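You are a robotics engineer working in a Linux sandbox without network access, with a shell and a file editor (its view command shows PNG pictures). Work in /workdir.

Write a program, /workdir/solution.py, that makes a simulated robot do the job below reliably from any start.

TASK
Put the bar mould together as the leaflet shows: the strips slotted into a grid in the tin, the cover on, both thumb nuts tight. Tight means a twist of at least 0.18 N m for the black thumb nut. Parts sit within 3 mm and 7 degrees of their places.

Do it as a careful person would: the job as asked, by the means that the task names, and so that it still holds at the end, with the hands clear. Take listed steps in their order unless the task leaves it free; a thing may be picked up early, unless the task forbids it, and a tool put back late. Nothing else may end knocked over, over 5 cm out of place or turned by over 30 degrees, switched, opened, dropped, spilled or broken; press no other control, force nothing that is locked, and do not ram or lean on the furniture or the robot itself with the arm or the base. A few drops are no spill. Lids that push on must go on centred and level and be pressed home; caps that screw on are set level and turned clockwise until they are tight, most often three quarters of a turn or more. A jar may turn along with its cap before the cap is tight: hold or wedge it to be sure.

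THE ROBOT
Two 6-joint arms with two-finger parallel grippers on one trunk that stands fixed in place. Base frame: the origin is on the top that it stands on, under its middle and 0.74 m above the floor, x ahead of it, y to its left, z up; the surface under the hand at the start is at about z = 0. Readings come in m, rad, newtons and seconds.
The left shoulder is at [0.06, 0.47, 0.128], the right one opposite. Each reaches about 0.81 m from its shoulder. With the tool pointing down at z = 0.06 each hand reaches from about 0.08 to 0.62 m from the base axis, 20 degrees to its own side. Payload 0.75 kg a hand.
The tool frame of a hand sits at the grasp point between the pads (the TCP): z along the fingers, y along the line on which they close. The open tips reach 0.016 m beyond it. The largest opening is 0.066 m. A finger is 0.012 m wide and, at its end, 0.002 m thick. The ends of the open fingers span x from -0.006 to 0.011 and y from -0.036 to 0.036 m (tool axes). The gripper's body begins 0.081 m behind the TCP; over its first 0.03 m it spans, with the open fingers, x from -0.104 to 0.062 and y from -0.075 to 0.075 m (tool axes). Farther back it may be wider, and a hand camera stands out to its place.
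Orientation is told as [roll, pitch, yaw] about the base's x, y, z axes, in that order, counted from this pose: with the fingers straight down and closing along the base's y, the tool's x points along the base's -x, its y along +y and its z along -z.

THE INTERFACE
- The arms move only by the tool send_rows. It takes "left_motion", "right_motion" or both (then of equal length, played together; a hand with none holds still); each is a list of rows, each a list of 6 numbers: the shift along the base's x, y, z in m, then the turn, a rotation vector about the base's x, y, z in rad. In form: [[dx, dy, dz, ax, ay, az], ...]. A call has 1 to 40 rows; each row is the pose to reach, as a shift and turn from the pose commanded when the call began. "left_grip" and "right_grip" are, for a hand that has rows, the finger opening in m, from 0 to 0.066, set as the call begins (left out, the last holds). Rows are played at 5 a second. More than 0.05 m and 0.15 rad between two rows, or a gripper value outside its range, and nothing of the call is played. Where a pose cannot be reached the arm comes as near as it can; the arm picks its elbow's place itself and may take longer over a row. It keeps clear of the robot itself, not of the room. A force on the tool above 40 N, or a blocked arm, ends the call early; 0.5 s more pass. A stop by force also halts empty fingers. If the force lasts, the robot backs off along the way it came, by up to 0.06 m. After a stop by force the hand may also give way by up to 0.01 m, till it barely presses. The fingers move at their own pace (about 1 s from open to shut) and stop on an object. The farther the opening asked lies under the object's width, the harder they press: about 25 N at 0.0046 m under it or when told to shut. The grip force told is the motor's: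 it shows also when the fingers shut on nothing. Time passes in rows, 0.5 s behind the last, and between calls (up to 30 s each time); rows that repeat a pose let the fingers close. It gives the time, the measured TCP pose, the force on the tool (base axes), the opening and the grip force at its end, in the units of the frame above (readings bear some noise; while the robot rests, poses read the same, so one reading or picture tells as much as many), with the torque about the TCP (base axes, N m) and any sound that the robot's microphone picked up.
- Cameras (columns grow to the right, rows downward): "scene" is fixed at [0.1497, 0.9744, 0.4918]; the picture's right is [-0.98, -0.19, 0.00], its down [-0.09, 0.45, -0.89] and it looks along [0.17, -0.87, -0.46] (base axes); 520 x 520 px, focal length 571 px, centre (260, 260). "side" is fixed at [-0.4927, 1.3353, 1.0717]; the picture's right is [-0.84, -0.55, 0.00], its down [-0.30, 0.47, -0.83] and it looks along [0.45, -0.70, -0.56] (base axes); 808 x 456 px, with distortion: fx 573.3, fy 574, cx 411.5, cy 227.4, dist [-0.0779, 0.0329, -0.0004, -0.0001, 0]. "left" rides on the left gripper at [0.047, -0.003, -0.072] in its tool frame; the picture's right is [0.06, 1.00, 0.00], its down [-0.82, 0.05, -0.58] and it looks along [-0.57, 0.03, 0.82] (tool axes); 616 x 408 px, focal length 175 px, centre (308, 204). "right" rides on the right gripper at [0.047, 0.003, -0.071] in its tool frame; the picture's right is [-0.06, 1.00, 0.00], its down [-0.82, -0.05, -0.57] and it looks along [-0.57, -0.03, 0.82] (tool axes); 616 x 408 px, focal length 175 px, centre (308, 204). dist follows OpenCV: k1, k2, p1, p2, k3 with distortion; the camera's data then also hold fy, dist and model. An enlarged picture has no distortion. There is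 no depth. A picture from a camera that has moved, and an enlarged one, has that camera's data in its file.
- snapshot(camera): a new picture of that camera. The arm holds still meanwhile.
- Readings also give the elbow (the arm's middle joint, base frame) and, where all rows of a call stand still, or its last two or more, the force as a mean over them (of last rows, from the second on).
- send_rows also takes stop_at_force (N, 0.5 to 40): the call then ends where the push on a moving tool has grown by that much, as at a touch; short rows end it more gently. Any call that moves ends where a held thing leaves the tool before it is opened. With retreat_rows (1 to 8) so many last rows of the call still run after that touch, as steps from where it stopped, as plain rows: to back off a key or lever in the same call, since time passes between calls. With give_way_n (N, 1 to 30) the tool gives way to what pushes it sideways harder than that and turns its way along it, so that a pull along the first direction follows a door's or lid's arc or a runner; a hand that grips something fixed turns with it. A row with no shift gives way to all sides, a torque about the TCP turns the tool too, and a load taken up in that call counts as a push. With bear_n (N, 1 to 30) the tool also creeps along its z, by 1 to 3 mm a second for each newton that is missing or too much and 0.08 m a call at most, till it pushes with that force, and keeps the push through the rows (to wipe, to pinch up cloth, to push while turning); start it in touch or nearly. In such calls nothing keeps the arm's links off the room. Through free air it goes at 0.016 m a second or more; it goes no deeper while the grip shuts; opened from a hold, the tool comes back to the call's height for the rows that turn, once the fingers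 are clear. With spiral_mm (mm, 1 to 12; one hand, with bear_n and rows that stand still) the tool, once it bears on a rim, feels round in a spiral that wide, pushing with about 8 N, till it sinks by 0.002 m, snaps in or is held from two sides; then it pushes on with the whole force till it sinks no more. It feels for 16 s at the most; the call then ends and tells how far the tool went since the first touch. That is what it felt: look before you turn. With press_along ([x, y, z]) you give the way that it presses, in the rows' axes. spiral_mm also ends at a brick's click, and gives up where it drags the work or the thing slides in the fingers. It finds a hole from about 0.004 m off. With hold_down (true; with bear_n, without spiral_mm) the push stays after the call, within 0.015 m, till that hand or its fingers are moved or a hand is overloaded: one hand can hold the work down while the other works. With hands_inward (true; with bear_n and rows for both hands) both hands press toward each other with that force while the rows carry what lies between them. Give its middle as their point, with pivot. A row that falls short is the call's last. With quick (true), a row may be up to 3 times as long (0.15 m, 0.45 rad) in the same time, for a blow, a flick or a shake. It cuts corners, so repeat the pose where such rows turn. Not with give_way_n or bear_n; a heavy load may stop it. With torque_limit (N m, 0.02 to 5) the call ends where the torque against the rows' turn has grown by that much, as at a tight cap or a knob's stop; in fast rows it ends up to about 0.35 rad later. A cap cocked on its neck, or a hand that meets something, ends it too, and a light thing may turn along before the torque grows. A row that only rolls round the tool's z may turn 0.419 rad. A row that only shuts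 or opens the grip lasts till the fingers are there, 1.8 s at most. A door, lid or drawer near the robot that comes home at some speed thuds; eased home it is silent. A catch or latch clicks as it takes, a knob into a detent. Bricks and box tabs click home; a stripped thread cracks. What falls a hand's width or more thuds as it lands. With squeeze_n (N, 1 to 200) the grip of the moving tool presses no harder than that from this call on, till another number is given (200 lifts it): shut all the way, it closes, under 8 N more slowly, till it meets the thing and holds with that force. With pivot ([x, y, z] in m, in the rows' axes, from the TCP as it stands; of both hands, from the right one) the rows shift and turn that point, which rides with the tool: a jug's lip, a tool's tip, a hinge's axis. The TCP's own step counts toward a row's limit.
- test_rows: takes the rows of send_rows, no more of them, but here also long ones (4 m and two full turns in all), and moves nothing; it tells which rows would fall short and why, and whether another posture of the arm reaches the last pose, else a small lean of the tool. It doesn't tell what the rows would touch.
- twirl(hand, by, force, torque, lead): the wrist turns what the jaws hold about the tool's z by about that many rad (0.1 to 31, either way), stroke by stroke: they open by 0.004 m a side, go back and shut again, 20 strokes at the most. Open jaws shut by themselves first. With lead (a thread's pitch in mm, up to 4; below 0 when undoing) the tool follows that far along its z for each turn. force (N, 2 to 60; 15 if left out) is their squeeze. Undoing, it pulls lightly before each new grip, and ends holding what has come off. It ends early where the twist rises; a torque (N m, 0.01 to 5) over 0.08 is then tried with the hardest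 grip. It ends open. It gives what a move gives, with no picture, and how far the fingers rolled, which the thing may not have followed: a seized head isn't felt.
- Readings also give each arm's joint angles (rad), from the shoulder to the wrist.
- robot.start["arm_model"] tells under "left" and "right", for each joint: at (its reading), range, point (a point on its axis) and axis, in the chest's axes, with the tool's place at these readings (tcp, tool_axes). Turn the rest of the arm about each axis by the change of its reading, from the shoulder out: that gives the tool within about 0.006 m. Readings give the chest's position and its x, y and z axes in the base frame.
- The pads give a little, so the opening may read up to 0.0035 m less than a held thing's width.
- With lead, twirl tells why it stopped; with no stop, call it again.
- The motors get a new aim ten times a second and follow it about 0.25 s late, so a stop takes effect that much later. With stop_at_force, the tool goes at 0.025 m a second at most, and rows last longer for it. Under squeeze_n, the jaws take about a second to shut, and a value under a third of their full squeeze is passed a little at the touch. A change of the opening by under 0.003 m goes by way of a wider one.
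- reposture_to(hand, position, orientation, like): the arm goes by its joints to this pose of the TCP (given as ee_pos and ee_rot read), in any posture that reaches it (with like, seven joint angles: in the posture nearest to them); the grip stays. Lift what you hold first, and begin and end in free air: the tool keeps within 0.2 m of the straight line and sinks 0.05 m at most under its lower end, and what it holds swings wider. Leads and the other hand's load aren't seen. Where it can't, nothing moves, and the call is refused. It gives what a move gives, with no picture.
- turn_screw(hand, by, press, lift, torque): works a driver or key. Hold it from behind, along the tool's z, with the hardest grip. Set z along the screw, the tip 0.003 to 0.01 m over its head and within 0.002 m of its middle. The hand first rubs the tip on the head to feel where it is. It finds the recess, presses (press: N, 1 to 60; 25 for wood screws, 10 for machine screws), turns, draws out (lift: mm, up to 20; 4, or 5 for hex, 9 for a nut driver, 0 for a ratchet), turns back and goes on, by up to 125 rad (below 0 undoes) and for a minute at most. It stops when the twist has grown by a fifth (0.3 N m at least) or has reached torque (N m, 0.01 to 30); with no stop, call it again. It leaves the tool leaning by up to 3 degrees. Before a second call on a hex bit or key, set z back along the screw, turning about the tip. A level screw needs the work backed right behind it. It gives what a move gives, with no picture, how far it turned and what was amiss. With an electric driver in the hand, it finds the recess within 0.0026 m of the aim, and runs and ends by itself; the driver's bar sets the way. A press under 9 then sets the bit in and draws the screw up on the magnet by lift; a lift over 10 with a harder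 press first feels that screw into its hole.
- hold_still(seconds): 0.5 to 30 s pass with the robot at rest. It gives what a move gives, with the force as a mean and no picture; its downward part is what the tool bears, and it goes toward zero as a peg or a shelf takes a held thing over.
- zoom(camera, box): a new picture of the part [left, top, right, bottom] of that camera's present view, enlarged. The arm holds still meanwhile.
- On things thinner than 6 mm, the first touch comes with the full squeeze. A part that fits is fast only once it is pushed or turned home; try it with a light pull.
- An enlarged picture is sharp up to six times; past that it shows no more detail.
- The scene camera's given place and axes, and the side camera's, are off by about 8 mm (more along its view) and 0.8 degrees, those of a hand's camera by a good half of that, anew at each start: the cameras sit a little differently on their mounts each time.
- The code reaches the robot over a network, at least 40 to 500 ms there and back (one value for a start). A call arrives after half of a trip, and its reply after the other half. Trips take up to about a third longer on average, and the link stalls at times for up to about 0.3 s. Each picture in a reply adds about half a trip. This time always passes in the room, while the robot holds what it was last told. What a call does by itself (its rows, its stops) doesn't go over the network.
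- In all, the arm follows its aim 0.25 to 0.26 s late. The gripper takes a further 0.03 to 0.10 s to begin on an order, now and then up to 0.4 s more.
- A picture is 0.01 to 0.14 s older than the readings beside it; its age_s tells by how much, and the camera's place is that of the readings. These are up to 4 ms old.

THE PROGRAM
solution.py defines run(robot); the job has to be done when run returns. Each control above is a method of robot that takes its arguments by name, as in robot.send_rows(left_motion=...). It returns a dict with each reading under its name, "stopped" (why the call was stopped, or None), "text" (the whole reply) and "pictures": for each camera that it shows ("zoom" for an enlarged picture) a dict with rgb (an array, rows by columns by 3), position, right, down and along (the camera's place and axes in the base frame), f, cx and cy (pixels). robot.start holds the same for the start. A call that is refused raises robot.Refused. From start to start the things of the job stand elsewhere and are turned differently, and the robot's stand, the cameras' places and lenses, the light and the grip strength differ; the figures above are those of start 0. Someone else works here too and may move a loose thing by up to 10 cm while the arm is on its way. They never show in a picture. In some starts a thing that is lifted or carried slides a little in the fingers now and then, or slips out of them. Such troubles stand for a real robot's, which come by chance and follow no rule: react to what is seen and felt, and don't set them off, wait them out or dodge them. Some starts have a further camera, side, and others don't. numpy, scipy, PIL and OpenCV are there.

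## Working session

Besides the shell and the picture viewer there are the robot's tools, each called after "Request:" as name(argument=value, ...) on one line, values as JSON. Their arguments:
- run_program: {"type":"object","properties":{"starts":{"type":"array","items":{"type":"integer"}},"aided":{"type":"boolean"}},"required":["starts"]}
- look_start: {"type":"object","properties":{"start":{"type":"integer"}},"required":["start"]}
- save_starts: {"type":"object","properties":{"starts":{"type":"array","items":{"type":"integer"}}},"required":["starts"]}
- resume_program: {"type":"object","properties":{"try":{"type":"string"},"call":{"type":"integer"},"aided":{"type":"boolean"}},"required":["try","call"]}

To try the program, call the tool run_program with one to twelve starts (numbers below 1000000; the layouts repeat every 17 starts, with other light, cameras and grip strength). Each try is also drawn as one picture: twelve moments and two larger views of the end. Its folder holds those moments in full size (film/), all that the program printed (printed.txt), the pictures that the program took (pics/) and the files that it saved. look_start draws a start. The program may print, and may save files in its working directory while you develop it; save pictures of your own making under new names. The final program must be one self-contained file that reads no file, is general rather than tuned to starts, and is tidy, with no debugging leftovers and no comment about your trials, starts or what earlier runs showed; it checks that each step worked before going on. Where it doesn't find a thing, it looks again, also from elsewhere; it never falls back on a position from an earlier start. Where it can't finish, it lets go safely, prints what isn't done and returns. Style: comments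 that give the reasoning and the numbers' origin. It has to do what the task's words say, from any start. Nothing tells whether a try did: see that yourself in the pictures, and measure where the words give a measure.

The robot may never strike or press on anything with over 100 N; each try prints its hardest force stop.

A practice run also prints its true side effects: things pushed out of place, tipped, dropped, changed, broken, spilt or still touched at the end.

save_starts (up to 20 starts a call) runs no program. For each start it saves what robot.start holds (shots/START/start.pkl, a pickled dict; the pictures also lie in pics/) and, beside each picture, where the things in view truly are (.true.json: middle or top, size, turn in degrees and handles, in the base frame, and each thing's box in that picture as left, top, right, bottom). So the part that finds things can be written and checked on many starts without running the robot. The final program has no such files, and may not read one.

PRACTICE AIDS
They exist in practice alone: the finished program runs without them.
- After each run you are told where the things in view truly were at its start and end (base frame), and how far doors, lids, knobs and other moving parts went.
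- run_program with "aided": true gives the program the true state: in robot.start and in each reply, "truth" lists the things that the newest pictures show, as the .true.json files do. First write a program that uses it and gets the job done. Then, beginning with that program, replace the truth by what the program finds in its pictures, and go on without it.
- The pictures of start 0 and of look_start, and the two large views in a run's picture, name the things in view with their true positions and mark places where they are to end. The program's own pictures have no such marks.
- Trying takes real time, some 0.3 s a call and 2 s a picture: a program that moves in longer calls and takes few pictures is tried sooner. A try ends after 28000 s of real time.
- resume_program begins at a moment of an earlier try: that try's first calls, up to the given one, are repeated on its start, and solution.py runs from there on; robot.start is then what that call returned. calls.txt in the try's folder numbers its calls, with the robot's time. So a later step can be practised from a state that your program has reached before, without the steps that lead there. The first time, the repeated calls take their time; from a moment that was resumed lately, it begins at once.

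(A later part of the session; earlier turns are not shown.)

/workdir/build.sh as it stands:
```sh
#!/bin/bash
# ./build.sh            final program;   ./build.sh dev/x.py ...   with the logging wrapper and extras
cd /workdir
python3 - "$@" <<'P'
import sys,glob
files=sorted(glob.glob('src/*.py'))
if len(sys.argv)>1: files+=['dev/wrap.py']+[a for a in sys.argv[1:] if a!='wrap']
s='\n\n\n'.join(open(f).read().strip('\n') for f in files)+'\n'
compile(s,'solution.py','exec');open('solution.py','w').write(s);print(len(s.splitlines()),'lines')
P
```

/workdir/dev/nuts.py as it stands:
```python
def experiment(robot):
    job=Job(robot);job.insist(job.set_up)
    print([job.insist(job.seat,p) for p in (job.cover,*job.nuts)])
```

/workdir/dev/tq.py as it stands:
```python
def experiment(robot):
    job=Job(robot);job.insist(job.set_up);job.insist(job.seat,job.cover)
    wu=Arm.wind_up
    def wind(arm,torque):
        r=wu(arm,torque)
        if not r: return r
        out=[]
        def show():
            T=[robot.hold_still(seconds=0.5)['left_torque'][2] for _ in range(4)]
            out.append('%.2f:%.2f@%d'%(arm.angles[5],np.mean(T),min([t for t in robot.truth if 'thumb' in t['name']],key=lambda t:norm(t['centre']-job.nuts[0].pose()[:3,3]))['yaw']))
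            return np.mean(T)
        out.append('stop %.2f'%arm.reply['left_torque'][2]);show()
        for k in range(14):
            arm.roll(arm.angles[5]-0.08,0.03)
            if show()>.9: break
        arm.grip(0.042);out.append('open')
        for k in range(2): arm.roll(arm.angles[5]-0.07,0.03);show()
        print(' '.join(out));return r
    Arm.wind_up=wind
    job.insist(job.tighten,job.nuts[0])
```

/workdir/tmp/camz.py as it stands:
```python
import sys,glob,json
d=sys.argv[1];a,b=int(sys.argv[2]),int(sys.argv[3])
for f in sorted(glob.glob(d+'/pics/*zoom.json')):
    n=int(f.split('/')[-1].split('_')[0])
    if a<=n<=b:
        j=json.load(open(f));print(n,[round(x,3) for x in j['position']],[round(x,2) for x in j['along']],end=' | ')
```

```bash
cd /workdir && cat runs/0[123]*/printed.txt | grep -i "trouble" | sed -E 's/[0-9]+/N/g; s/\[.*//' | sort | uniq -c | sort -rn | head -40; echo; ls -d runs/0[23]* | wc -l; grep -l "not in the fingers\|slipped" runs/0[123]*/printed.txt | while read f; do echo $f $(grep -h "not in the fingers\|slipped" $f | head -2 | tr '\n' ';'); done | grep -v "03[02]_\|029_" | cut -c6-140
```

```text
     21 Trouble: thumb nut N was not found
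     19 Trouble: thumb nut N is not where it was
     16 Trouble: dropped
     12 Trouble: the right arm does not reach 
      9 Trouble: the cover is not where it was
      6 Trouble: strip N is not where it was
      4 Trouble: the cover was not found
      3 Trouble: the cover is not in the fingers
      3 Trouble: stopped in row N (right hand): the held thing left the tool; the commanded pose is now the measured one
      2 Trouble: thumb nut N does not go in
      2 Trouble: the left arm fell short
      2 <run_path>.Trouble: the left arm does not reach 
      2 <run_path>.Trouble: refused: row N steps farther than a row can; nothing moved
      2     raise Trouble(f"the {self.side} arm does not reach {goal
      2     raise Trouble(f"refused: {refusal}") from None
      1 Trouble: thumb nut N jams on its stud
      1 Trouble: thumb nut N is not on its stud
      1 Trouble: thumb nut N has come off its stud
      1 Trouble: the cover does not sit in its place
      1 Trouble: the cover does not go in
      1 Trouble: stopped in row N (left hand): the held thing left the tool; the commanded pose is now the measured one
      1 <run_path>.Trouble: the right arm does not reach 
      1     raise Trouble(f"the {self.side} arm does not reach {pose

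133
025_start224/printed.txt Trouble: the cover is not in the fingers;
027_start1/printed.txt Trouble: the cover is not in the fingers;Trouble: the cover is not in the fingers;
```

```bash
cd /workdir
./build.sh && cp solution.py tmp/final_040.py && cp -r src tmp/src_040 && python3 -m pyflakes solution.py
```

```text
1579 lines
python3.13: No module named pyflakes
```

Request:
run_program(starts=[601,602,603,604,605,606,607,608,609,610,611,612])

```text
start 601: the program ran to its end; ended at 1041 s after 597 calls; force stops 0; side effects: none; picture: runs/040_start601/film.png
truly, at the start (base frame, m): long slotted strip middle [0.241, 0.4, 0.019], turned -90.0 degrees; long slotted strip middle [0.277, 0.4, 0.019], turned -90.0 degrees; long slotted strip middle [0.313, 0.4, 0.019], turned -90.0 degrees; short slotted strip middle [0.349, 0.4, 0.019], turned -90.0 degrees; short slotted strip middle [0.385, 0.4, 0.019], turned -90.0 degrees; short slotted strip middle [0.421, 0.4, 0.019], turned -90.0 degrees; short slotted strip middle [0.457, 0.4, 0.019], turned -90.0 degrees; short slotted strip middle [0.493, 0.4, 0.019], turned -90.0 degrees; bar mould cover middle [0.37, -0.169, 0.016], turned -2.0 degrees; black thumb nut middle [0.161, 0.049, 0.008], turned 12.0 degrees; black thumb nut middle [0.444, -0.035, 0.008], turned 174.0 degrees; thin guide pillar middle [0.437, -0.37, 0.054], turned -90.0 degrees; dark punch middle [0.367, -0.37, 0.032], turned -90.0 degrees; thick guide pillar middle [0.437, -0.31, 0.054], turned -90.0 degrees; brass stop pin middle [0.302, -0.37, 0.019], turned -90.0 degrees; dark punch middle [0.367, -0.31, 0.032], turned -90.0 degrees
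truly, at the end (base frame, m): long slotted strip middle [0.335, 0.135, 0.025], turned -90.0 degrees; long slotted strip middle [0.367, 0.135, 0.025], turned -90.0 degrees; long slotted strip middle [0.399, 0.135, 0.025], turned -90.0 degrees; short slotted strip middle [0.367, 0.071, 0.025], turned 0.0 degrees; short slotted strip middle [0.367, 0.103, 0.025], turned 0.0 degrees; short slotted strip middle [0.367, 0.135, 0.025], turned 0.0 degrees; short slotted strip middle [0.368, 0.167, 0.025], turned 0.0 degrees; short slotted strip middle [0.368, 0.199, 0.025], turned 0.0 degrees; bar mould cover middle [0.368, 0.134, 0.058], turned -90.0 degrees; black thumb nut middle [0.368, 0.249, 0.052], turned 24.0 degrees; black thumb nut middle [0.366, 0.021, 0.052], turned -120.0 degrees; dark punch middle [0.367, -0.37, 0.032], turned -90.0 degrees; brass stop pin middle [0.302, -0.37, 0.019], turned -90.0 degrees; round die middle [0.247, -0.465, 0.014], turned -90.0 degrees; dark punch middle [0.367, -0.31, 0.032], turned -90.0 degrees; thin guide pillar middle [0.437, -0.37, 0.054], turned -90.0 degrees
strip 1 is in its place
strip 2 is in its place
strip 3 is in its place
strip 4 is in its place
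strip 5 is in its place
strip 6 is in its place
strip 7 is in its place
strip 8 is in its place
the cover is in its place
thumb nut 1 is in its place
thumb nut 2 is in its place
thumb nut 1 is tight
thumb nut 2 is tight

start 602: the program ran to its end; ended at 1139 s after 594 calls; force stops 0; side effects: none; picture: runs/040_start602/film.png
truly, at the start (base frame, m): long slotted strip middle [0.241, 0.4, 0.019], turned -90.0 degrees; long slotted strip middle [0.277, 0.4, 0.019], turned -90.0 degrees; long slotted strip middle [0.313, 0.4, 0.019], turned -90.0 degrees; short slotted strip middle [0.349, 0.4, 0.019], turned -90.0 degrees; short slotted strip middle [0.385, 0.4, 0.019], turned -90.0 degrees; short slotted strip middle [0.421, 0.4, 0.019], turned -90.0 degrees; short slotted strip middle [0.457, 0.4, 0.019], turned -90.0 degrees; short slotted strip middle [0.493, 0.4, 0.019], turned -90.0 degrees; bar mould cover middle [0.442, -0.158, 0.016], turned 12.0 degrees; black thumb nut middle [0.036, 0.265, 0.008], turned 164.0 degrees; black thumb nut middle [0.233, 0.185, 0.008], turned 3.0 degrees; thin guide pillar middle [0.437, -0.37, 0.054], turned -90.0 degrees; dark punch middle [0.367, -0.37, 0.032], turned -90.0 degrees; thick guide pillar middle [0.437, -0.31, 0.054], turned -90.0 degrees; brass stop pin middle [0.302, -0.37, 0.019], turned -90.0 degrees; dark punch middle [0.367, -0.31, 0.032], turned -90.0 degrees
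truly, at the end (base frame, m): long slotted strip middle [0.335, 0.135, 0.025], turned -90.0 degrees; long slotted strip middle [0.367, 0.135, 0.025], turned -90.0 degrees; long slotted strip middle [0.399, 0.135, 0.025], turned -90.0 degrees; short slotted strip middle [0.367, 0.07, 0.025], turned 0.0 degrees; short slotted strip middle [0.367, 0.102, 0.025], turned 0.0 degrees; short slotted strip middle [0.368, 0.134, 0.025], turned 0.0 degrees; short slotted strip middle [0.367, 0.166, 0.025], turned 0.0 degrees; short slotted strip middle [0.368, 0.198, 0.025], turned 0.0 degrees; bar mould cover middle [0.367, 0.134, 0.058], turned 90.0 degrees; black thumb nut middle [0.367, 0.021, 0.052], turned -119.0 degrees; black thumb nut middle [0.368, 0.249, 0.052], turned -52.0 degrees; dark punch middle [0.367, -0.37, 0.032], turned -90.0 degrees; brass stop pin middle [0.302, -0.37, 0.019], turned -90.0 degrees; round die middle [0.247, -0.465, 0.014], turned -90.0 degrees; dark punch middle [0.367, -0.31, 0.032], turned -90.0 degrees; thin guide pillar middle [0.437, -0.37, 0.054], turned -90.0 degrees
strip 1 is in its place
strip 2 is in its place
strip 3 is in its place
strip 4 is in its place
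strip 5 is in its place
strip 6 is in its place
strip 7 is in its place
strip 8 is in its place
the cover is in its place
thumb nut 1 is in its place
thumb nut 2 is in its place
thumb nut 1 is tight
thumb nut 2 is tight

start 603: the program ran to its end; ended at 1126 s after 604 calls; force stops 0; side effects: none; picture: runs/040_start603/film.png
truly, at the start (base frame, m): long slotted strip middle [0.241, 0.45, 0.019], turned -90.0 degrees; long slotted strip middle [0.277, 0.45, 0.019], turned -90.0 degrees; long slotted strip middle [0.313, 0.45, 0.019], turned -90.0 degrees; short slotted strip middle [0.349, 0.45, 0.019], turned -90.0 degrees; short slotted strip middle [0.385, 0.45, 0.019], turned -90.0 degrees; short slotted strip middle [0.421, 0.45, 0.019], turned -90.0 degrees; short slotted strip middle [0.457, 0.45, 0.019], turned -90.0 degrees; short slotted strip middle [0.493, 0.45, 0.019], turned -90.0 degrees; bar mould cover middle [0.253, -0.098, 0.016], turned -139.0 degrees; black thumb nut middle [0.241, 0.21, 0.008], turned 69.0 degrees; black thumb nut middle [0.481, 0.179, 0.008], turned -52.0 degrees; silver stripper bar middle [0.452, -0.545, 0.016], turned -90.0 degrees; thin guide pillar middle [0.437, -0.32, 0.054], turned -90.0 degrees; dark punch middle [0.367, -0.32, 0.032], turned -90.0 degrees; blue punch plate middle [0.512, -0.545, 0.017], turned -90.0 degrees; round die middle [0.247, -0.47, 0.014], turned -90.0 degrees
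truly, at the end (base frame, m): long slotted strip middle [0.336, 0.185, 0.025], turned -90.0 degrees; long slotted strip middle [0.368, 0.185, 0.025], turned -90.0 degrees; long slotted strip middle [0.4, 0.185, 0.025], turned -90.0 degrees; short slotted strip middle [0.368, 0.121, 0.025], turned 0.0 degrees; short slotted strip middle [0.368, 0.153, 0.025], turned 0.0 degrees; short slotted strip middle [0.367, 0.185, 0.025], turned 0.0 degrees; short slotted strip middle [0.368, 0.217, 0.025], turned 180.0 degrees; short slotted strip middle [0.368, 0.249, 0.025], turned -180.0 degrees; bar mould cover middle [0.368, 0.185, 0.058], turned -90.0 degrees; black thumb nut middle [0.368, 0.071, 0.052], turned 35.0 degrees; black thumb nut middle [0.368, 0.299, 0.052], turned 76.0 degrees; dark punch middle [0.367, -0.32, 0.032], turned -90.0 degrees; round die middle [0.247, -0.415, 0.014], turned -90.0 degrees; round die middle [0.247, -0.47, 0.014], turned -90.0 degrees; brass stop pin middle [0.302, -0.32, 0.019], turned -90.0 degrees; thin guide pillar middle [0.437, -0.32, 0.054], turned -90.0 degrees
strip 1 is in its place
strip 2 is in its place
strip 3 is in its place
strip 4 is in its place
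strip 5 is in its place
strip 6 is in its place
strip 7 is in its place
strip 8 is in its place
the cover is in its place
thumb nut 1 is in its place
thumb nut 2 is in its place
thumb nut 1 is tight
thumb nut 2 is tight

start 604: the program ran to its end; ended at 933 s after 552 calls; force stops 0; side effects: none; picture: runs/040_start604/film.png
truly, at the start (base frame, m): long slotted strip middle [0.241, 0.4, 0.019], turned -90.0 degrees; long slotted strip middle [0.277, 0.4, 0.019], turned -90.0 degrees; long slotted strip middle [0.313, 0.4, 0.019], turned -90.0 degrees; short slotted strip middle [0.349, 0.4, 0.019], turned -90.0 degrees; short slotted strip middle [0.385, 0.4, 0.019], turned -90.0 degrees; short slotted strip middle [0.421, 0.4, 0.019], turned -90.0 degrees; short slotted strip middle [0.457, 0.4, 0.019], turned -90.0 degrees; short slotted strip middle [0.493, 0.4, 0.019], turned -90.0 degrees; bar mould cover middle [0.248, -0.127, 0.016], turned 163.0 degrees; black thumb nut middle [0.471, 0.087, 0.008], turned -81.0 degrees; black thumb nut middle [0.241, 0.103, 0.008], turned -29.0 degrees; bar mould tin middle [0.367, 0.135, 0.032], turned -90.0 degrees; leaflet middle [0.621, 0.086, 0.133], turned -92.0 degrees; dark punch middle [0.367, -0.31, 0.032], turned -90.0 degrees; brass stop pin middle [0.302, -0.31, 0.019], turned -90.0 degrees; thick guide pillar middle [0.437, -0.31, 0.054], turned -90.0 degrees
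truly, at the end (base frame, m): long slotted strip middle [0.336, 0.135, 0.025], turned -90.0 degrees; long slotted strip middle [0.368, 0.134, 0.025], turned -90.0 degrees; long slotted strip middle [0.4, 0.134, 0.025], turned -90.0 degrees; short slotted strip middle [0.367, 0.07, 0.025], turned -1.0 degrees; short slotted strip middle [0.368, 0.102, 0.025], turned 0.0 degrees; short slotted strip middle [0.368, 0.134, 0.025], turned 0.0 degrees; short slotted strip middle [0.368, 0.166, 0.025], turned 0.0 degrees; short slotted strip middle [0.368, 0.198, 0.025], turned -1.0 degrees; bar mould cover middle [0.366, 0.136, 0.058], turned 90.0 degrees; black thumb nut middle [0.366, 0.021, 0.052], turned -114.0 degrees; black thumb nut middle [0.368, 0.249, 0.052], turned -20.0 degrees; dark punch middle [0.367, -0.37, 0.032], turned -90.0 degrees; brass stop pin middle [0.302, -0.37, 0.019], turned -90.0 degrees; thin guide pillar middle [0.437, -0.37, 0.054], turned -90.0 degrees; dark punch middle [0.367, -0.31, 0.032], turned -90.0 degrees; round die middle [0.247, -0.465, 0.014], turned -90.0 degrees
strip 1 is in its place
strip 2 is in its place
strip 3 is in its place
strip 4 is in its place
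strip 5 is in its place
strip 6 is in its place
strip 7 is in its place
strip 8 is in its place
the cover is in its place
thumb nut 1 is in its place
thumb nut 2 is in its place
thumb nut 1 is tight
thumb nut 2 is tight

start 605: the program ran to its end; ended at 1050 s after 532 calls; force stops 0; side effects: none; picture: runs/040_start605/film.png
truly, at the start (base frame, m): long slotted strip middle [0.191, 0.5, 0.019], turned -90.0 degrees; long slotted strip middle [0.227, 0.5, 0.019], turned -90.0 degrees; long slotted strip middle [0.263, 0.5, 0.019], turned -90.0 degrees; short slotted strip middle [0.299, 0.5, 0.019], turned -90.0 degrees; short slotted strip middle [0.335, 0.5, 0.019], turned -90.0 degrees; short slotted strip middle [0.371, 0.5, 0.019], turned -90.0 degrees; short slotted strip middle [0.407, 0.5, 0.019], turned -90.0 degrees; short slotted strip middle [0.443, 0.5, 0.019], turned -90.0 degrees; bar mould cover middle [0.279, -0.049, 0.016], turned -164.0 degrees; black thumb nut middle [0.191, 0.214, 0.008], turned -52.0 degrees; black thumb nut middle [0.435, 0.169, 0.008], turned -164.0 degrees; silver stripper bar middle [0.402, -0.495, 0.016], turned -90.0 degrees; blue punch plate middle [0.462, -0.495, 0.017], turned -90.0 degrees; leaflet middle [0.596, -0.495, 0.133], turned -90.0 degrees; thin guide pillar middle [0.387, -0.27, 0.054], turned -90.0 degrees; dark punch middle [0.317, -0.27, 0.032], turned -90.0 degrees
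truly, at the end (base frame, m): long slotted strip middle [0.286, 0.235, 0.025], turned -90.0 degrees; long slotted strip middle [0.318, 0.235, 0.025], turned 90.0 degrees; long slotted strip middle [0.35, 0.235, 0.025], turned 90.0 degrees; short slotted strip middle [0.318, 0.17, 0.025], turned -180.0 degrees; short slotted strip middle [0.318, 0.202, 0.025], turned -180.0 degrees; short slotted strip middle [0.318, 0.234, 0.025], turned -180.0 degrees; short slotted strip middle [0.318, 0.266, 0.025], turned -180.0 degrees; short slotted strip middle [0.318, 0.299, 0.025], turned -180.0 degrees; bar mould cover middle [0.319, 0.235, 0.058], turned 90.0 degrees; black thumb nut middle [0.318, 0.12, 0.052], turned -34.0 degrees; black thumb nut middle [0.318, 0.348, 0.052], turned -56.0 degrees; dark punch middle [0.317, -0.27, 0.032], turned -90.0 degrees; round die middle [0.197, -0.42, 0.014], turned -90.0 degrees; round die middle [0.197, -0.365, 0.014], turned -90.0 degrees; thin guide pillar middle [0.387, -0.27, 0.054], turned -90.0 degrees; silver stripper bar middle [0.402, -0.495, 0.016], turned -90.0 degrees
strip 1 is in its place
strip 2 is in its place
strip 3 is in its place
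strip 4 is in its place
strip 5 is in its place
strip 6 is in its place
strip 7 is in its place
strip 8 is in its place
the cover is in its place
thumb nut 1 is in its place
thumb nut 2 is in its place
thumb nut 1 is tight
thumb nut 2 is tight

start 606: the program ran to its end; ended at 1085 s after 566 calls; force stops 0; side effects: none; picture: runs/040_start606/film.png
truly, at the start (base frame, m): long slotted strip middle [0.241, 0.5, 0.019], turned -90.0 degrees; long slotted strip middle [0.277, 0.5, 0.019], turned -90.0 degrees; long slotted strip middle [0.313, 0.5, 0.019], turned -90.0 degrees; short slotted strip middle [0.349, 0.5, 0.019], turned -90.0 degrees; short slotted strip middle [0.385, 0.5, 0.019], turned -90.0 degrees; short slotted strip middle [0.421, 0.5, 0.019], turned -90.0 degrees; short slotted strip middle [0.457, 0.5, 0.019], turned -90.0 degrees; short slotted strip middle [0.493, 0.5, 0.019], turned -90.0 degrees; bar mould cover middle [0.363, -0.041, 0.016], turned 16.0 degrees; black thumb nut middle [0.204, 0.416, 0.008], turned 160.0 degrees; black thumb nut middle [0.168, 0.329, 0.008], turned -59.0 degrees; silver stripper bar middle [0.452, -0.495, 0.016], turned -90.0 degrees; blue punch plate middle [0.512, -0.495, 0.017], turned -90.0 degrees; round die middle [0.247, -0.42, 0.014], turned -90.0 degrees; thin guide pillar middle [0.437, -0.27, 0.054], turned -90.0 degrees; dark punch middle [0.367, -0.27, 0.032], turned -90.0 degrees
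truly, at the end (base frame, m): long slotted strip middle [0.335, 0.236, 0.025], turned 90.0 degrees; long slotted strip middle [0.367, 0.236, 0.025], turned 90.0 degrees; long slotted strip middle [0.4, 0.236, 0.025], turned -90.0 degrees; short slotted strip middle [0.367, 0.171, 0.025], turned 180.0 degrees; short slotted strip middle [0.367, 0.204, 0.025], turned 0.0 degrees; short slotted strip middle [0.368, 0.235, 0.025], turned 0.0 degrees; short slotted strip middle [0.367, 0.268, 0.025], turned 0.0 degrees; short slotted strip middle [0.368, 0.3, 0.025], turned 0.0 degrees; bar mould cover middle [0.368, 0.235, 0.058], turned -90.0 degrees; black thumb nut middle [0.367, 0.122, 0.052], turned 155.0 degrees; black thumb nut middle [0.368, 0.35, 0.052], turned -54.0 degrees; round die middle [0.247, -0.42, 0.014], turned -90.0 degrees; round die middle [0.247, -0.365, 0.014], turned -90.0 degrees; dark punch middle [0.367, -0.27, 0.032], turned -90.0 degrees; brass stop pin middle [0.302, -0.27, 0.019], turned -90.0 degrees; thin guide pillar middle [0.437, -0.27, 0.054], turned -90.0 degrees
strip 1 is in its place
strip 2 is in its place
strip 3 is in its place
strip 4 is in its place
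strip 5 is in its place
strip 6 is in its place
strip 7 is in its place
strip 8 is in its place
the cover is in its place
thumb nut 1 is in its place
thumb nut 2 is in its place
thumb nut 1 is tight
thumb nut 2 is tight

start 607: the program ran to its end; ended at 1166 s after 591 calls; force stops 0; side effects: none; picture: runs/040_start607/film.png
truly, at the start (base frame, m): long slotted strip middle [0.241, 0.4, 0.019], turned -90.0 degrees; long slotted strip middle [0.277, 0.4, 0.019], turned -90.0 degrees; long slotted strip middle [0.313, 0.4, 0.019], turned -90.0 degrees; short slotted strip middle [0.349, 0.4, 0.019], turned -90.0 degrees; short slotted strip middle [0.385, 0.4, 0.019], turned -90.0 degrees; short slotted strip middle [0.421, 0.4, 0.019], turned -90.0 degrees; short slotted strip middle [0.457, 0.4, 0.019], turned -90.0 degrees; short slotted strip middle [0.493, 0.4, 0.019], turned -90.0 degrees; bar mould cover middle [0.227, -0.112, 0.016], turned 166.0 degrees; black thumb nut middle [0.177, 0.087, 0.008], turned -34.0 degrees; black thumb nut middle [0.483, 0.074, 0.008], turned -150.0 degrees; thin guide pillar middle [0.437, -0.37, 0.054], turned -90.0 degrees; dark punch middle [0.367, -0.37, 0.032], turned -90.0 degrees; thick guide pillar middle [0.437, -0.31, 0.054], turned -90.0 degrees; brass stop pin middle [0.302, -0.37, 0.019], turned -90.0 degrees; dark punch middle [0.367, -0.31, 0.032], turned -90.0 degrees
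truly, at the end (base frame, m): long slotted strip middle [0.336, 0.134, 0.025], turned -90.0 degrees; long slotted strip middle [0.368, 0.134, 0.025], turned -90.0 degrees; long slotted strip middle [0.4, 0.134, 0.025], turned -90.0 degrees; short slotted strip middle [0.368, 0.07, 0.025], turned 0.0 degrees; short slotted strip middle [0.368, 0.102, 0.025], turned 0.0 degrees; short slotted strip middle [0.368, 0.134, 0.025], turned 0.0 degrees; short slotted strip middle [0.368, 0.166, 0.025], turned 0.0 degrees; short slotted strip middle [0.368, 0.198, 0.025], turned 0.0 degrees; bar mould cover middle [0.367, 0.135, 0.058], turned 90.0 degrees; black thumb nut middle [0.368, 0.248, 0.052], turned -83.0 degrees; black thumb nut middle [0.367, 0.02, 0.052], turned 167.0 degrees; dark punch middle [0.367, -0.37, 0.032], turned -90.0 degrees; brass stop pin middle [0.302, -0.37, 0.019], turned -90.0 degrees; round die middle [0.247, -0.465, 0.014], turned -90.0 degrees; dark punch middle [0.367, -0.31, 0.032], turned -90.0 degrees; thin guide pillar middle [0.437, -0.37, 0.054], turned -90.0 degrees
strip 1 is in its place
strip 2 is in its place
strip 3 is in its place
strip 4 is in its place
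strip 5 is in its place
strip 6 is in its place
strip 7 is in its place
strip 8 is in its place
the cover is in its place
thumb nut 1 is in its place
thumb nut 2 is in its place
thumb nut 1 is tight
thumb nut 2 is tight

start 608: the program ran to its end; ended at 1021 s after 575 calls; force stops 0; side effects: none; picture: runs/040_start608/film.png
truly, at the start (base frame, m): long slotted strip middle [0.241, 0.4, 0.019], turned -90.0 degrees; long slotted strip middle [0.277, 0.4, 0.019], turned -90.0 degrees; long slotted strip middle [0.313, 0.4, 0.019], turned -90.0 degrees; short slotted strip middle [0.349, 0.4, 0.019], turned -90.0 degrees; short slotted strip middle [0.385, 0.4, 0.019], turned -90.0 degrees; short slotted strip middle [0.421, 0.4, 0.019], turned -90.0 degrees; short slotted strip middle [0.457, 0.4, 0.019], turned -90.0 degrees; short slotted strip middle [0.493, 0.4, 0.019], turned -90.0 degrees; bar mould cover middle [0.439, -0.163, 0.016], turned 6.0 degrees; black thumb nut middle [0.342, -0.039, 0.008], turned 98.0 degrees; black thumb nut middle [0.155, 0.289, 0.008], turned -148.0 degrees; thin guide pillar middle [0.437, -0.37, 0.054], turned -90.0 degrees; dark punch middle [0.367, -0.37, 0.032], turned -90.0 degrees; thick guide pillar middle [0.437, -0.31, 0.054], turned -90.0 degrees; brass stop pin middle [0.302, -0.37, 0.019], turned -90.0 degrees; dark punch middle [0.367, -0.31, 0.032], turned -90.0 degrees
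truly, at the end (base frame, m): long slotted strip middle [0.336, 0.135, 0.025], turned -90.0 degrees; long slotted strip middle [0.368, 0.135, 0.025], turned -90.0 degrees; long slotted strip middle [0.4, 0.135, 0.025], turned -90.0 degrees; short slotted strip middle [0.367, 0.071, 0.025], turned 0.0 degrees; short slotted strip middle [0.368, 0.102, 0.025], turned 0.0 degrees; short slotted strip middle [0.367, 0.135, 0.025], turned 0.0 degrees; short slotted strip middle [0.368, 0.167, 0.025], turned 0.0 degrees; short slotted strip middle [0.368, 0.199, 0.025], turned 0.0 degrees; bar mould cover middle [0.367, 0.136, 0.058], turned 90.0 degrees; black thumb nut middle [0.368, 0.249, 0.052], turned 20.0 degrees; black thumb nut middle [0.367, 0.021, 0.052], turned -115.0 degrees; dark punch middle [0.367, -0.37, 0.032], turned -90.0 degrees; brass stop pin middle [0.302, -0.37, 0.019], turned -90.0 degrees; round die middle [0.247, -0.465, 0.014], turned -90.0 degrees; dark punch middle [0.367, -0.31, 0.032], turned -90.0 degrees; thin guide pillar middle [0.437, -0.37, 0.054], turned -90.0 degrees
strip 1 is in its place
strip 2 is in its place
strip 3 is in its place
strip 4 is in its place
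strip 5 is in its place
strip 6 is in its place
strip 7 is in its place
strip 8 is in its place
the cover is in its place
thumb nut 1 is in its place
thumb nut 2 is in its place
thumb nut 1 is tight
thumb nut 2 is tight

start 609: the program ran to its end; ended at 1158 s after 611 calls; force stops 0; side effects: none; picture: runs/040_start609/film.png
truly, at the start (base frame, m): long slotted strip middle [0.191, 0.4, 0.019], turned -90.0 degrees; long slotted strip middle [0.227, 0.4, 0.019], turned -90.0 degrees; long slotted strip middle [0.263, 0.4, 0.019], turned -90.0 degrees; short slotted strip middle [0.299, 0.4, 0.019], turned -90.0 degrees; short slotted strip middle [0.335, 0.4, 0.019], turned -90.0 degrees; short slotted strip middle [0.371, 0.4, 0.019], turned -90.0 degrees; short slotted strip middle [0.407, 0.4, 0.019], turned -90.0 degrees; short slotted strip middle [0.443, 0.4, 0.019], turned -90.0 degrees; bar mould cover middle [0.232, -0.081, 0.016], turned -179.0 degrees; black thumb nut middle [0.282, -0.195, 0.008], turned -56.0 degrees; black thumb nut middle [0.103, 0.153, 0.008], turned 23.0 degrees; thin guide pillar middle [0.387, -0.37, 0.054], turned -90.0 degrees; dark punch middle [0.317, -0.37, 0.032], turned -90.0 degrees; thick guide pillar middle [0.387, -0.31, 0.054], turned -90.0 degrees; silver stripper bar middle [0.402, -0.595, 0.016], turned -90.0 degrees; blue punch plate middle [0.462, -0.595, 0.017], turned -90.0 degrees
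truly, at the end (base frame, m): long slotted strip middle [0.286, 0.135, 0.025], turned 90.0 degrees; long slotted strip middle [0.318, 0.135, 0.025], turned -90.0 degrees; long slotted strip middle [0.35, 0.135, 0.025], turned -90.0 degrees; short slotted strip middle [0.317, 0.071, 0.025], turned 0.0 degrees; short slotted strip middle [0.318, 0.103, 0.025], turned 0.0 degrees; short slotted strip middle [0.318, 0.135, 0.025], turned 0.0 degrees; short slotted strip middle [0.318, 0.168, 0.025], turned 0.0 degrees; short slotted strip middle [0.318, 0.199, 0.025], turned -1.0 degrees; bar mould cover middle [0.318, 0.134, 0.058], turned 90.0 degrees; black thumb nut middle [0.317, 0.021, 0.052], turned -56.0 degrees; black thumb nut middle [0.318, 0.249, 0.052], turned 17.0 degrees; dark punch middle [0.317, -0.37, 0.032], turned -90.0 degrees; thin guide pillar middle [0.387, -0.37, 0.054], turned -90.0 degrees; dark punch middle [0.317, -0.31, 0.032], turned -90.0 degrees; brass stop pin middle [0.252, -0.37, 0.019], turned -90.0 degrees; thick guide pillar middle [0.387, -0.31, 0.054], turned -90.0 degrees
strip 1 is in its place
strip 2 is in its place
strip 3 is in its place
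strip 4 is in its place
strip 5 is in its place
strip 6 is in its place
strip 7 is in its place
strip 8 is in its place
Trouble: stopped in row 1 (left hand): the held thing left the tool; the commanded pose is now the measured one
the cover is in its place
thumb nut 1 is in its place
thumb nut 2 is in its place
thumb nut 1 is tight
thumb nut 2 is tight

start 610: the program ran to its end; ended at 1100 s after 561 calls; force stops 0; side effects: none; picture: runs/040_start610/film.png
truly, at the start (base frame, m): long slotted strip middle [0.241, 0.4, 0.019], turned -90.0 degrees; long slotted strip middle [0.277, 0.4, 0.019], turned -90.0 degrees; long slotted strip middle [0.313, 0.4, 0.019], turned -90.0 degrees; short slotted strip middle [0.349, 0.4, 0.019], turned -90.0 degrees; short slotted strip middle [0.385, 0.4, 0.019], turned -90.0 degrees; short slotted strip middle [0.421, 0.4, 0.019], turned -90.0 degrees; short slotted strip middle [0.457, 0.4, 0.019], turned -90.0 degrees; short slotted strip middle [0.493, 0.4, 0.019], turned -90.0 degrees; bar mould cover middle [0.346, -0.134, 0.016], turned 161.0 degrees; black thumb nut middle [0.199, 0.044, 0.008], turned -2.0 degrees; black thumb nut middle [0.142, 0.242, 0.008], turned 25.0 degrees; bar mould tin middle [0.367, 0.135, 0.032], turned -90.0 degrees; leaflet middle [0.617, 0.06, 0.133], turned -89.0 degrees; dark punch middle [0.367, -0.31, 0.032], turned -90.0 degrees; brass stop pin middle [0.302, -0.31, 0.019], turned -90.0 degrees; thick guide pillar middle [0.437, -0.31, 0.054], turned -90.0 degrees
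truly, at the end (base frame, m): long slotted strip middle [0.336, 0.134, 0.025], turned -90.0 degrees; long slotted strip middle [0.368, 0.134, 0.025], turned -90.0 degrees; long slotted strip middle [0.4, 0.134, 0.025], turned -90.0 degrees; short slotted strip middle [0.368, 0.07, 0.025], turned 0.0 degrees; short slotted strip middle [0.368, 0.102, 0.025], turned 0.0 degrees; short slotted strip middle [0.368, 0.134, 0.025], turned 0.0 degrees; short slotted strip middle [0.369, 0.166, 0.025], turned 0.0 degrees; short slotted strip middle [0.368, 0.199, 0.025], turned 0.0 degrees; bar mould cover middle [0.368, 0.133, 0.058], turned 90.0 degrees; black thumb nut middle [0.368, 0.248, 0.052], turned -89.0 degrees; black thumb nut middle [0.368, 0.02, 0.052], turned 77.0 degrees; dark punch middle [0.367, -0.37, 0.032], turned -90.0 degrees; brass stop pin middle [0.302, -0.37, 0.019], turned -90.0 degrees; thin guide pillar middle [0.437, -0.37, 0.054], turned -90.0 degrees; dark punch middle [0.367, -0.31, 0.032], turned -90.0 degrees; round die middle [0.247, -0.465, 0.014], turned -90.0 degrees
strip 1 is in its place
strip 2 is in its place
strip 3 is in its place
strip 4 is in its place
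strip 5 is in its place
strip 6 is in its place
strip 7 is in its place
strip 8 is in its place
the cover is in its place
thumb nut 1 is in its place
thumb nut 2 is in its place
thumb nut 1 is tight
thumb nut 2 is tight

start 611: the program ran to its end; ended at 1082 s after 599 calls; force stops 0; side effects: none; picture: runs/040_start611/film.png
truly, at the start (base frame, m): long slotted strip middle [0.241, 0.4, 0.019], turned -90.0 degrees; long slotted strip middle [0.277, 0.4, 0.019], turned -90.0 degrees; long slotted strip middle [0.313, 0.4, 0.019], turned -90.0 degrees; short slotted strip middle [0.349, 0.4, 0.019], turned -90.0 degrees; short slotted strip middle [0.385, 0.4, 0.019], turned -90.0 degrees; short slotted strip middle [0.421, 0.4, 0.019], turned -90.0 degrees; short slotted strip middle [0.457, 0.4, 0.019], turned -90.0 degrees; short slotted strip middle [0.493, 0.4, 0.019], turned -90.0 degrees; bar mould cover middle [0.389, -0.147, 0.016], turned 2.0 degrees; black thumb nut middle [0.231, -0.019, 0.008], turned 92.0 degrees; black thumb nut middle [0.217, 0.198, 0.008], turned 89.0 degrees; bar mould tin middle [0.367, 0.135, 0.032], turned -90.0 degrees; dark punch middle [0.367, -0.31, 0.032], turned -90.0 degrees; brass stop pin middle [0.302, -0.31, 0.019], turned -90.0 degrees; thick guide pillar middle [0.437, -0.31, 0.054], turned -90.0 degrees; leaflet middle [0.629, 0.158, 0.133], turned -91.0 degrees
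truly, at the end (base frame, m): long slotted strip middle [0.335, 0.134, 0.025], turned -91.0 degrees; long slotted strip middle [0.367, 0.134, 0.025], turned -90.0 degrees; long slotted strip middle [0.4, 0.134, 0.025], turned -90.0 degrees; short slotted strip middle [0.367, 0.07, 0.025], turned 0.0 degrees; short slotted strip middle [0.367, 0.103, 0.025], turned 0.0 degrees; short slotted strip middle [0.368, 0.134, 0.025], turned 0.0 degrees; short slotted strip middle [0.368, 0.166, 0.025], turned -1.0 degrees; short slotted strip middle [0.368, 0.198, 0.025], turned 0.0 degrees; bar mould cover middle [0.368, 0.134, 0.058], turned -90.0 degrees; black thumb nut middle [0.368, 0.248, 0.052], turned 101.0 degrees; black thumb nut middle [0.367, 0.02, 0.052], turned 107.0 degrees; dark punch middle [0.367, -0.37, 0.032], turned -90.0 degrees; brass stop pin middle [0.302, -0.37, 0.019], turned -90.0 degrees; round die middle [0.247, -0.465, 0.014], turned -90.0 degrees; dark punch middle [0.367, -0.31, 0.032], turned -90.0 degrees; thin guide pillar middle [0.437, -0.37, 0.054], turned -90.0 degrees
strip 1 is in its place
strip 2 is in its place
strip 3 is in its place
strip 4 is in its place
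strip 5 is in its place
strip 6 is in its place
strip 7 is in its place
strip 8 is in its place
Trouble: the cover is not where it was
the cover is in its place
thumb nut 1 is in its place
thumb nut 2 is in its place
thumb nut 1 is tight
thumb nut 2 is tight

start 612: the program ran to its end; ended at 973 s after 551 calls; force stops 0; side effects: none; picture: runs/040_start612/film.png
truly, at the start (base frame, m): long slotted strip middle [0.241, 0.45, 0.019], turned -90.0 degrees; long slotted strip middle [0.277, 0.45, 0.019], turned -90.0 degrees; long slotted strip middle [0.313, 0.45, 0.019], turned -90.0 degrees; short slotted strip middle [0.349, 0.45, 0.019], turned -90.0 degrees; short slotted strip middle [0.385, 0.45, 0.019], turned -90.0 degrees; short slotted strip middle [0.421, 0.45, 0.019], turned -90.0 degrees; short slotted strip middle [0.457, 0.45, 0.019], turned -90.0 degrees; short slotted strip middle [0.493, 0.45, 0.019], turned -90.0 degrees; bar mould cover middle [0.232, -0.113, 0.016], turned 164.0 degrees; black thumb nut middle [0.21, 0.03, 0.008], turned 109.0 degrees; black thumb nut middle [0.487, 0.105, 0.008], turned 39.0 degrees; bar mould tin middle [0.367, 0.185, 0.032], turned -90.0 degrees; dark punch middle [0.367, -0.26, 0.032], turned -90.0 degrees; brass stop pin middle [0.302, -0.26, 0.019], turned -90.0 degrees; thick guide pillar middle [0.437, -0.26, 0.054], turned -90.0 degrees; dark punch middle [0.367, -0.32, 0.032], turned -90.0 degrees
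truly, at the end (base frame, m): long slotted strip middle [0.336, 0.184, 0.025], turned -90.0 degrees; long slotted strip middle [0.368, 0.184, 0.025], turned -90.0 degrees; long slotted strip middle [0.4, 0.184, 0.025], turned -90.0 degrees; short slotted strip middle [0.368, 0.12, 0.025], turned 0.0 degrees; short slotted strip middle [0.368, 0.152, 0.025], turned 1.0 degrees; short slotted strip middle [0.368, 0.184, 0.025], turned 0.0 degrees; short slotted strip middle [0.368, 0.215, 0.025], turned 0.0 degrees; short slotted strip middle [0.369, 0.249, 0.025], turned 0.0 degrees; bar mould cover middle [0.369, 0.184, 0.058], turned 90.0 degrees; black thumb nut middle [0.368, 0.298, 0.052], turned 115.0 degrees; black thumb nut middle [0.368, 0.07, 0.052], turned 7.0 degrees; dark punch middle [0.367, -0.32, 0.032], turned -90.0 degrees; round die middle [0.247, -0.415, 0.014], turned -90.0 degrees; round die middle [0.247, -0.47, 0.014], turned -90.0 degrees; brass stop pin middle [0.302, -0.32, 0.019], turned -90.0 degrees; thin guide pillar middle [0.437, -0.32, 0.054], turned -90.0 degrees
strip 1 is in its place
strip 2 is in its place
strip 3 is in its place
strip 4 is in its place
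strip 5 is in its place
strip 6 is in its place
strip 7 is in its place
strip 8 is in its place
the cover is in its place
thumb nut 1 is in its place
thumb nut 2 is in its place
thumb nut 1 is tight
thumb nut 2 is tight
```

```bash
cd /workdir; python3 tmp/camz.py runs/040_start609 275 400; echo; cat tmp/tq.py
```

```text
279 [0.259, 0.166, 0.149] [0.54, 0.03, -0.84] | 287 [0.26, 0.168, 0.185] [0.54, 0.04, -0.84] | 292 [0.443, 0.463, 0.201] [0.02, -0.6, -0.8] | 294 [0.443, 0.463, 0.141] [0.03, -0.59, -0.8] | 296 [0.443, 0.461, 0.11] [0.02, -0.59, -0.81] | 301 [0.441, 0.46, 0.2] [0.02, -0.59, -0.8] | 304 [0.261, 0.196, 0.181] [0.55, 0.03, -0.83] | 310 [0.26, 0.199, 0.152] [0.54, 0.03, -0.84] | 318 [0.26, 0.199, 0.185] [0.54, 0.03, -0.84] | 321 [0.178, 0.285, 0.304] [0.19, -0.41, -0.89] | 323 [0.229, 0.076, 0.299] [0.23, -0.52, -0.82] | 327 [0.224, -0.07, 0.291] [0.25, 0.51, -0.82] | 329 [0.2, -0.153, 0.289] [0.26, 0.51, -0.82] | 334 [0.157, -0.075, 0.167] [0.83, 0.06, -0.55] | 337 [0.159, -0.081, 0.111] [0.84, 0.06, -0.54] | 339 [0.159, -0.082, 0.083] [0.84, 0.06, -0.54] | 343 [0.159, -0.08, 0.181] [0.84, 0.05, -0.54] | 350 [0.186, -0.162, 0.289] [0.26, 0.52, -0.81] | 352 [0.181, -0.17, 0.29] [0.26, 0.52, -0.81] | 357 [0.156, -0.076, 0.173] [0.84, 0.04, -0.54] | 360 [0.157, -0.081, 0.112] [0.84, 0.05, -0.54] | 362 [0.157, -0.081, 0.082] [0.84, 0.05, -0.54] | 366 [0.155, -0.078, 0.178] [0.84, 0.05, -0.54] | 369 [0.256, 0.242, 0.164] [0.02, -0.87, -0.49] | 378 [0.316, 0.212, 0.139] [0.02, -0.87, -0.5] | 384 [0.315, 0.211, 0.192] [0.03, -0.87, -0.48] | 386 [0.191, 0.24, 0.299] [0.1, -0.57, -0.82] | 391 [0.087, 0.201, 0.179] [0.17, -0.53, -0.83] | 393 [0.087, 0.198, 0.123] [0.17, -0.52, -0.84] | 396 [0.088, 0.198, 0.094] [0.17, -0.52, -0.84] | 400 [0.089, 0.202, 0.203] [0.17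, -0.52, -0.84] | 
import sys,glob,re,numpy as np
for d in sorted(glob.glob('runs/%s_start*'%sys.argv[1])):
    out=[];T=open(d+'/trace.txt').read()
    for seg in T.split('>>> tighten')[1:]:
        R=[l for l in seg.split('\n') if ' roll ' in l]
        tz=[float(re.search(r'T \[([^\]]*)\]',l).group(1).replace(',',' ').split()[2]) for l in R]
        free=[t for l,t in zip(R,tz) if 'torque_limit' in l and ' False ' in l]
        out.append('free %s last %s'%(np.round([min(free),max(free)],2) if free else None,tz[-3:]))
    print(d[-3:],' | '.join(out),set(re.findall(r'crack|thud|click',T)),'NO:',len(re.findall(r'see . strip \d NO',T)),len(re.findall(r'see . thumb nut \d NO',T)))
```

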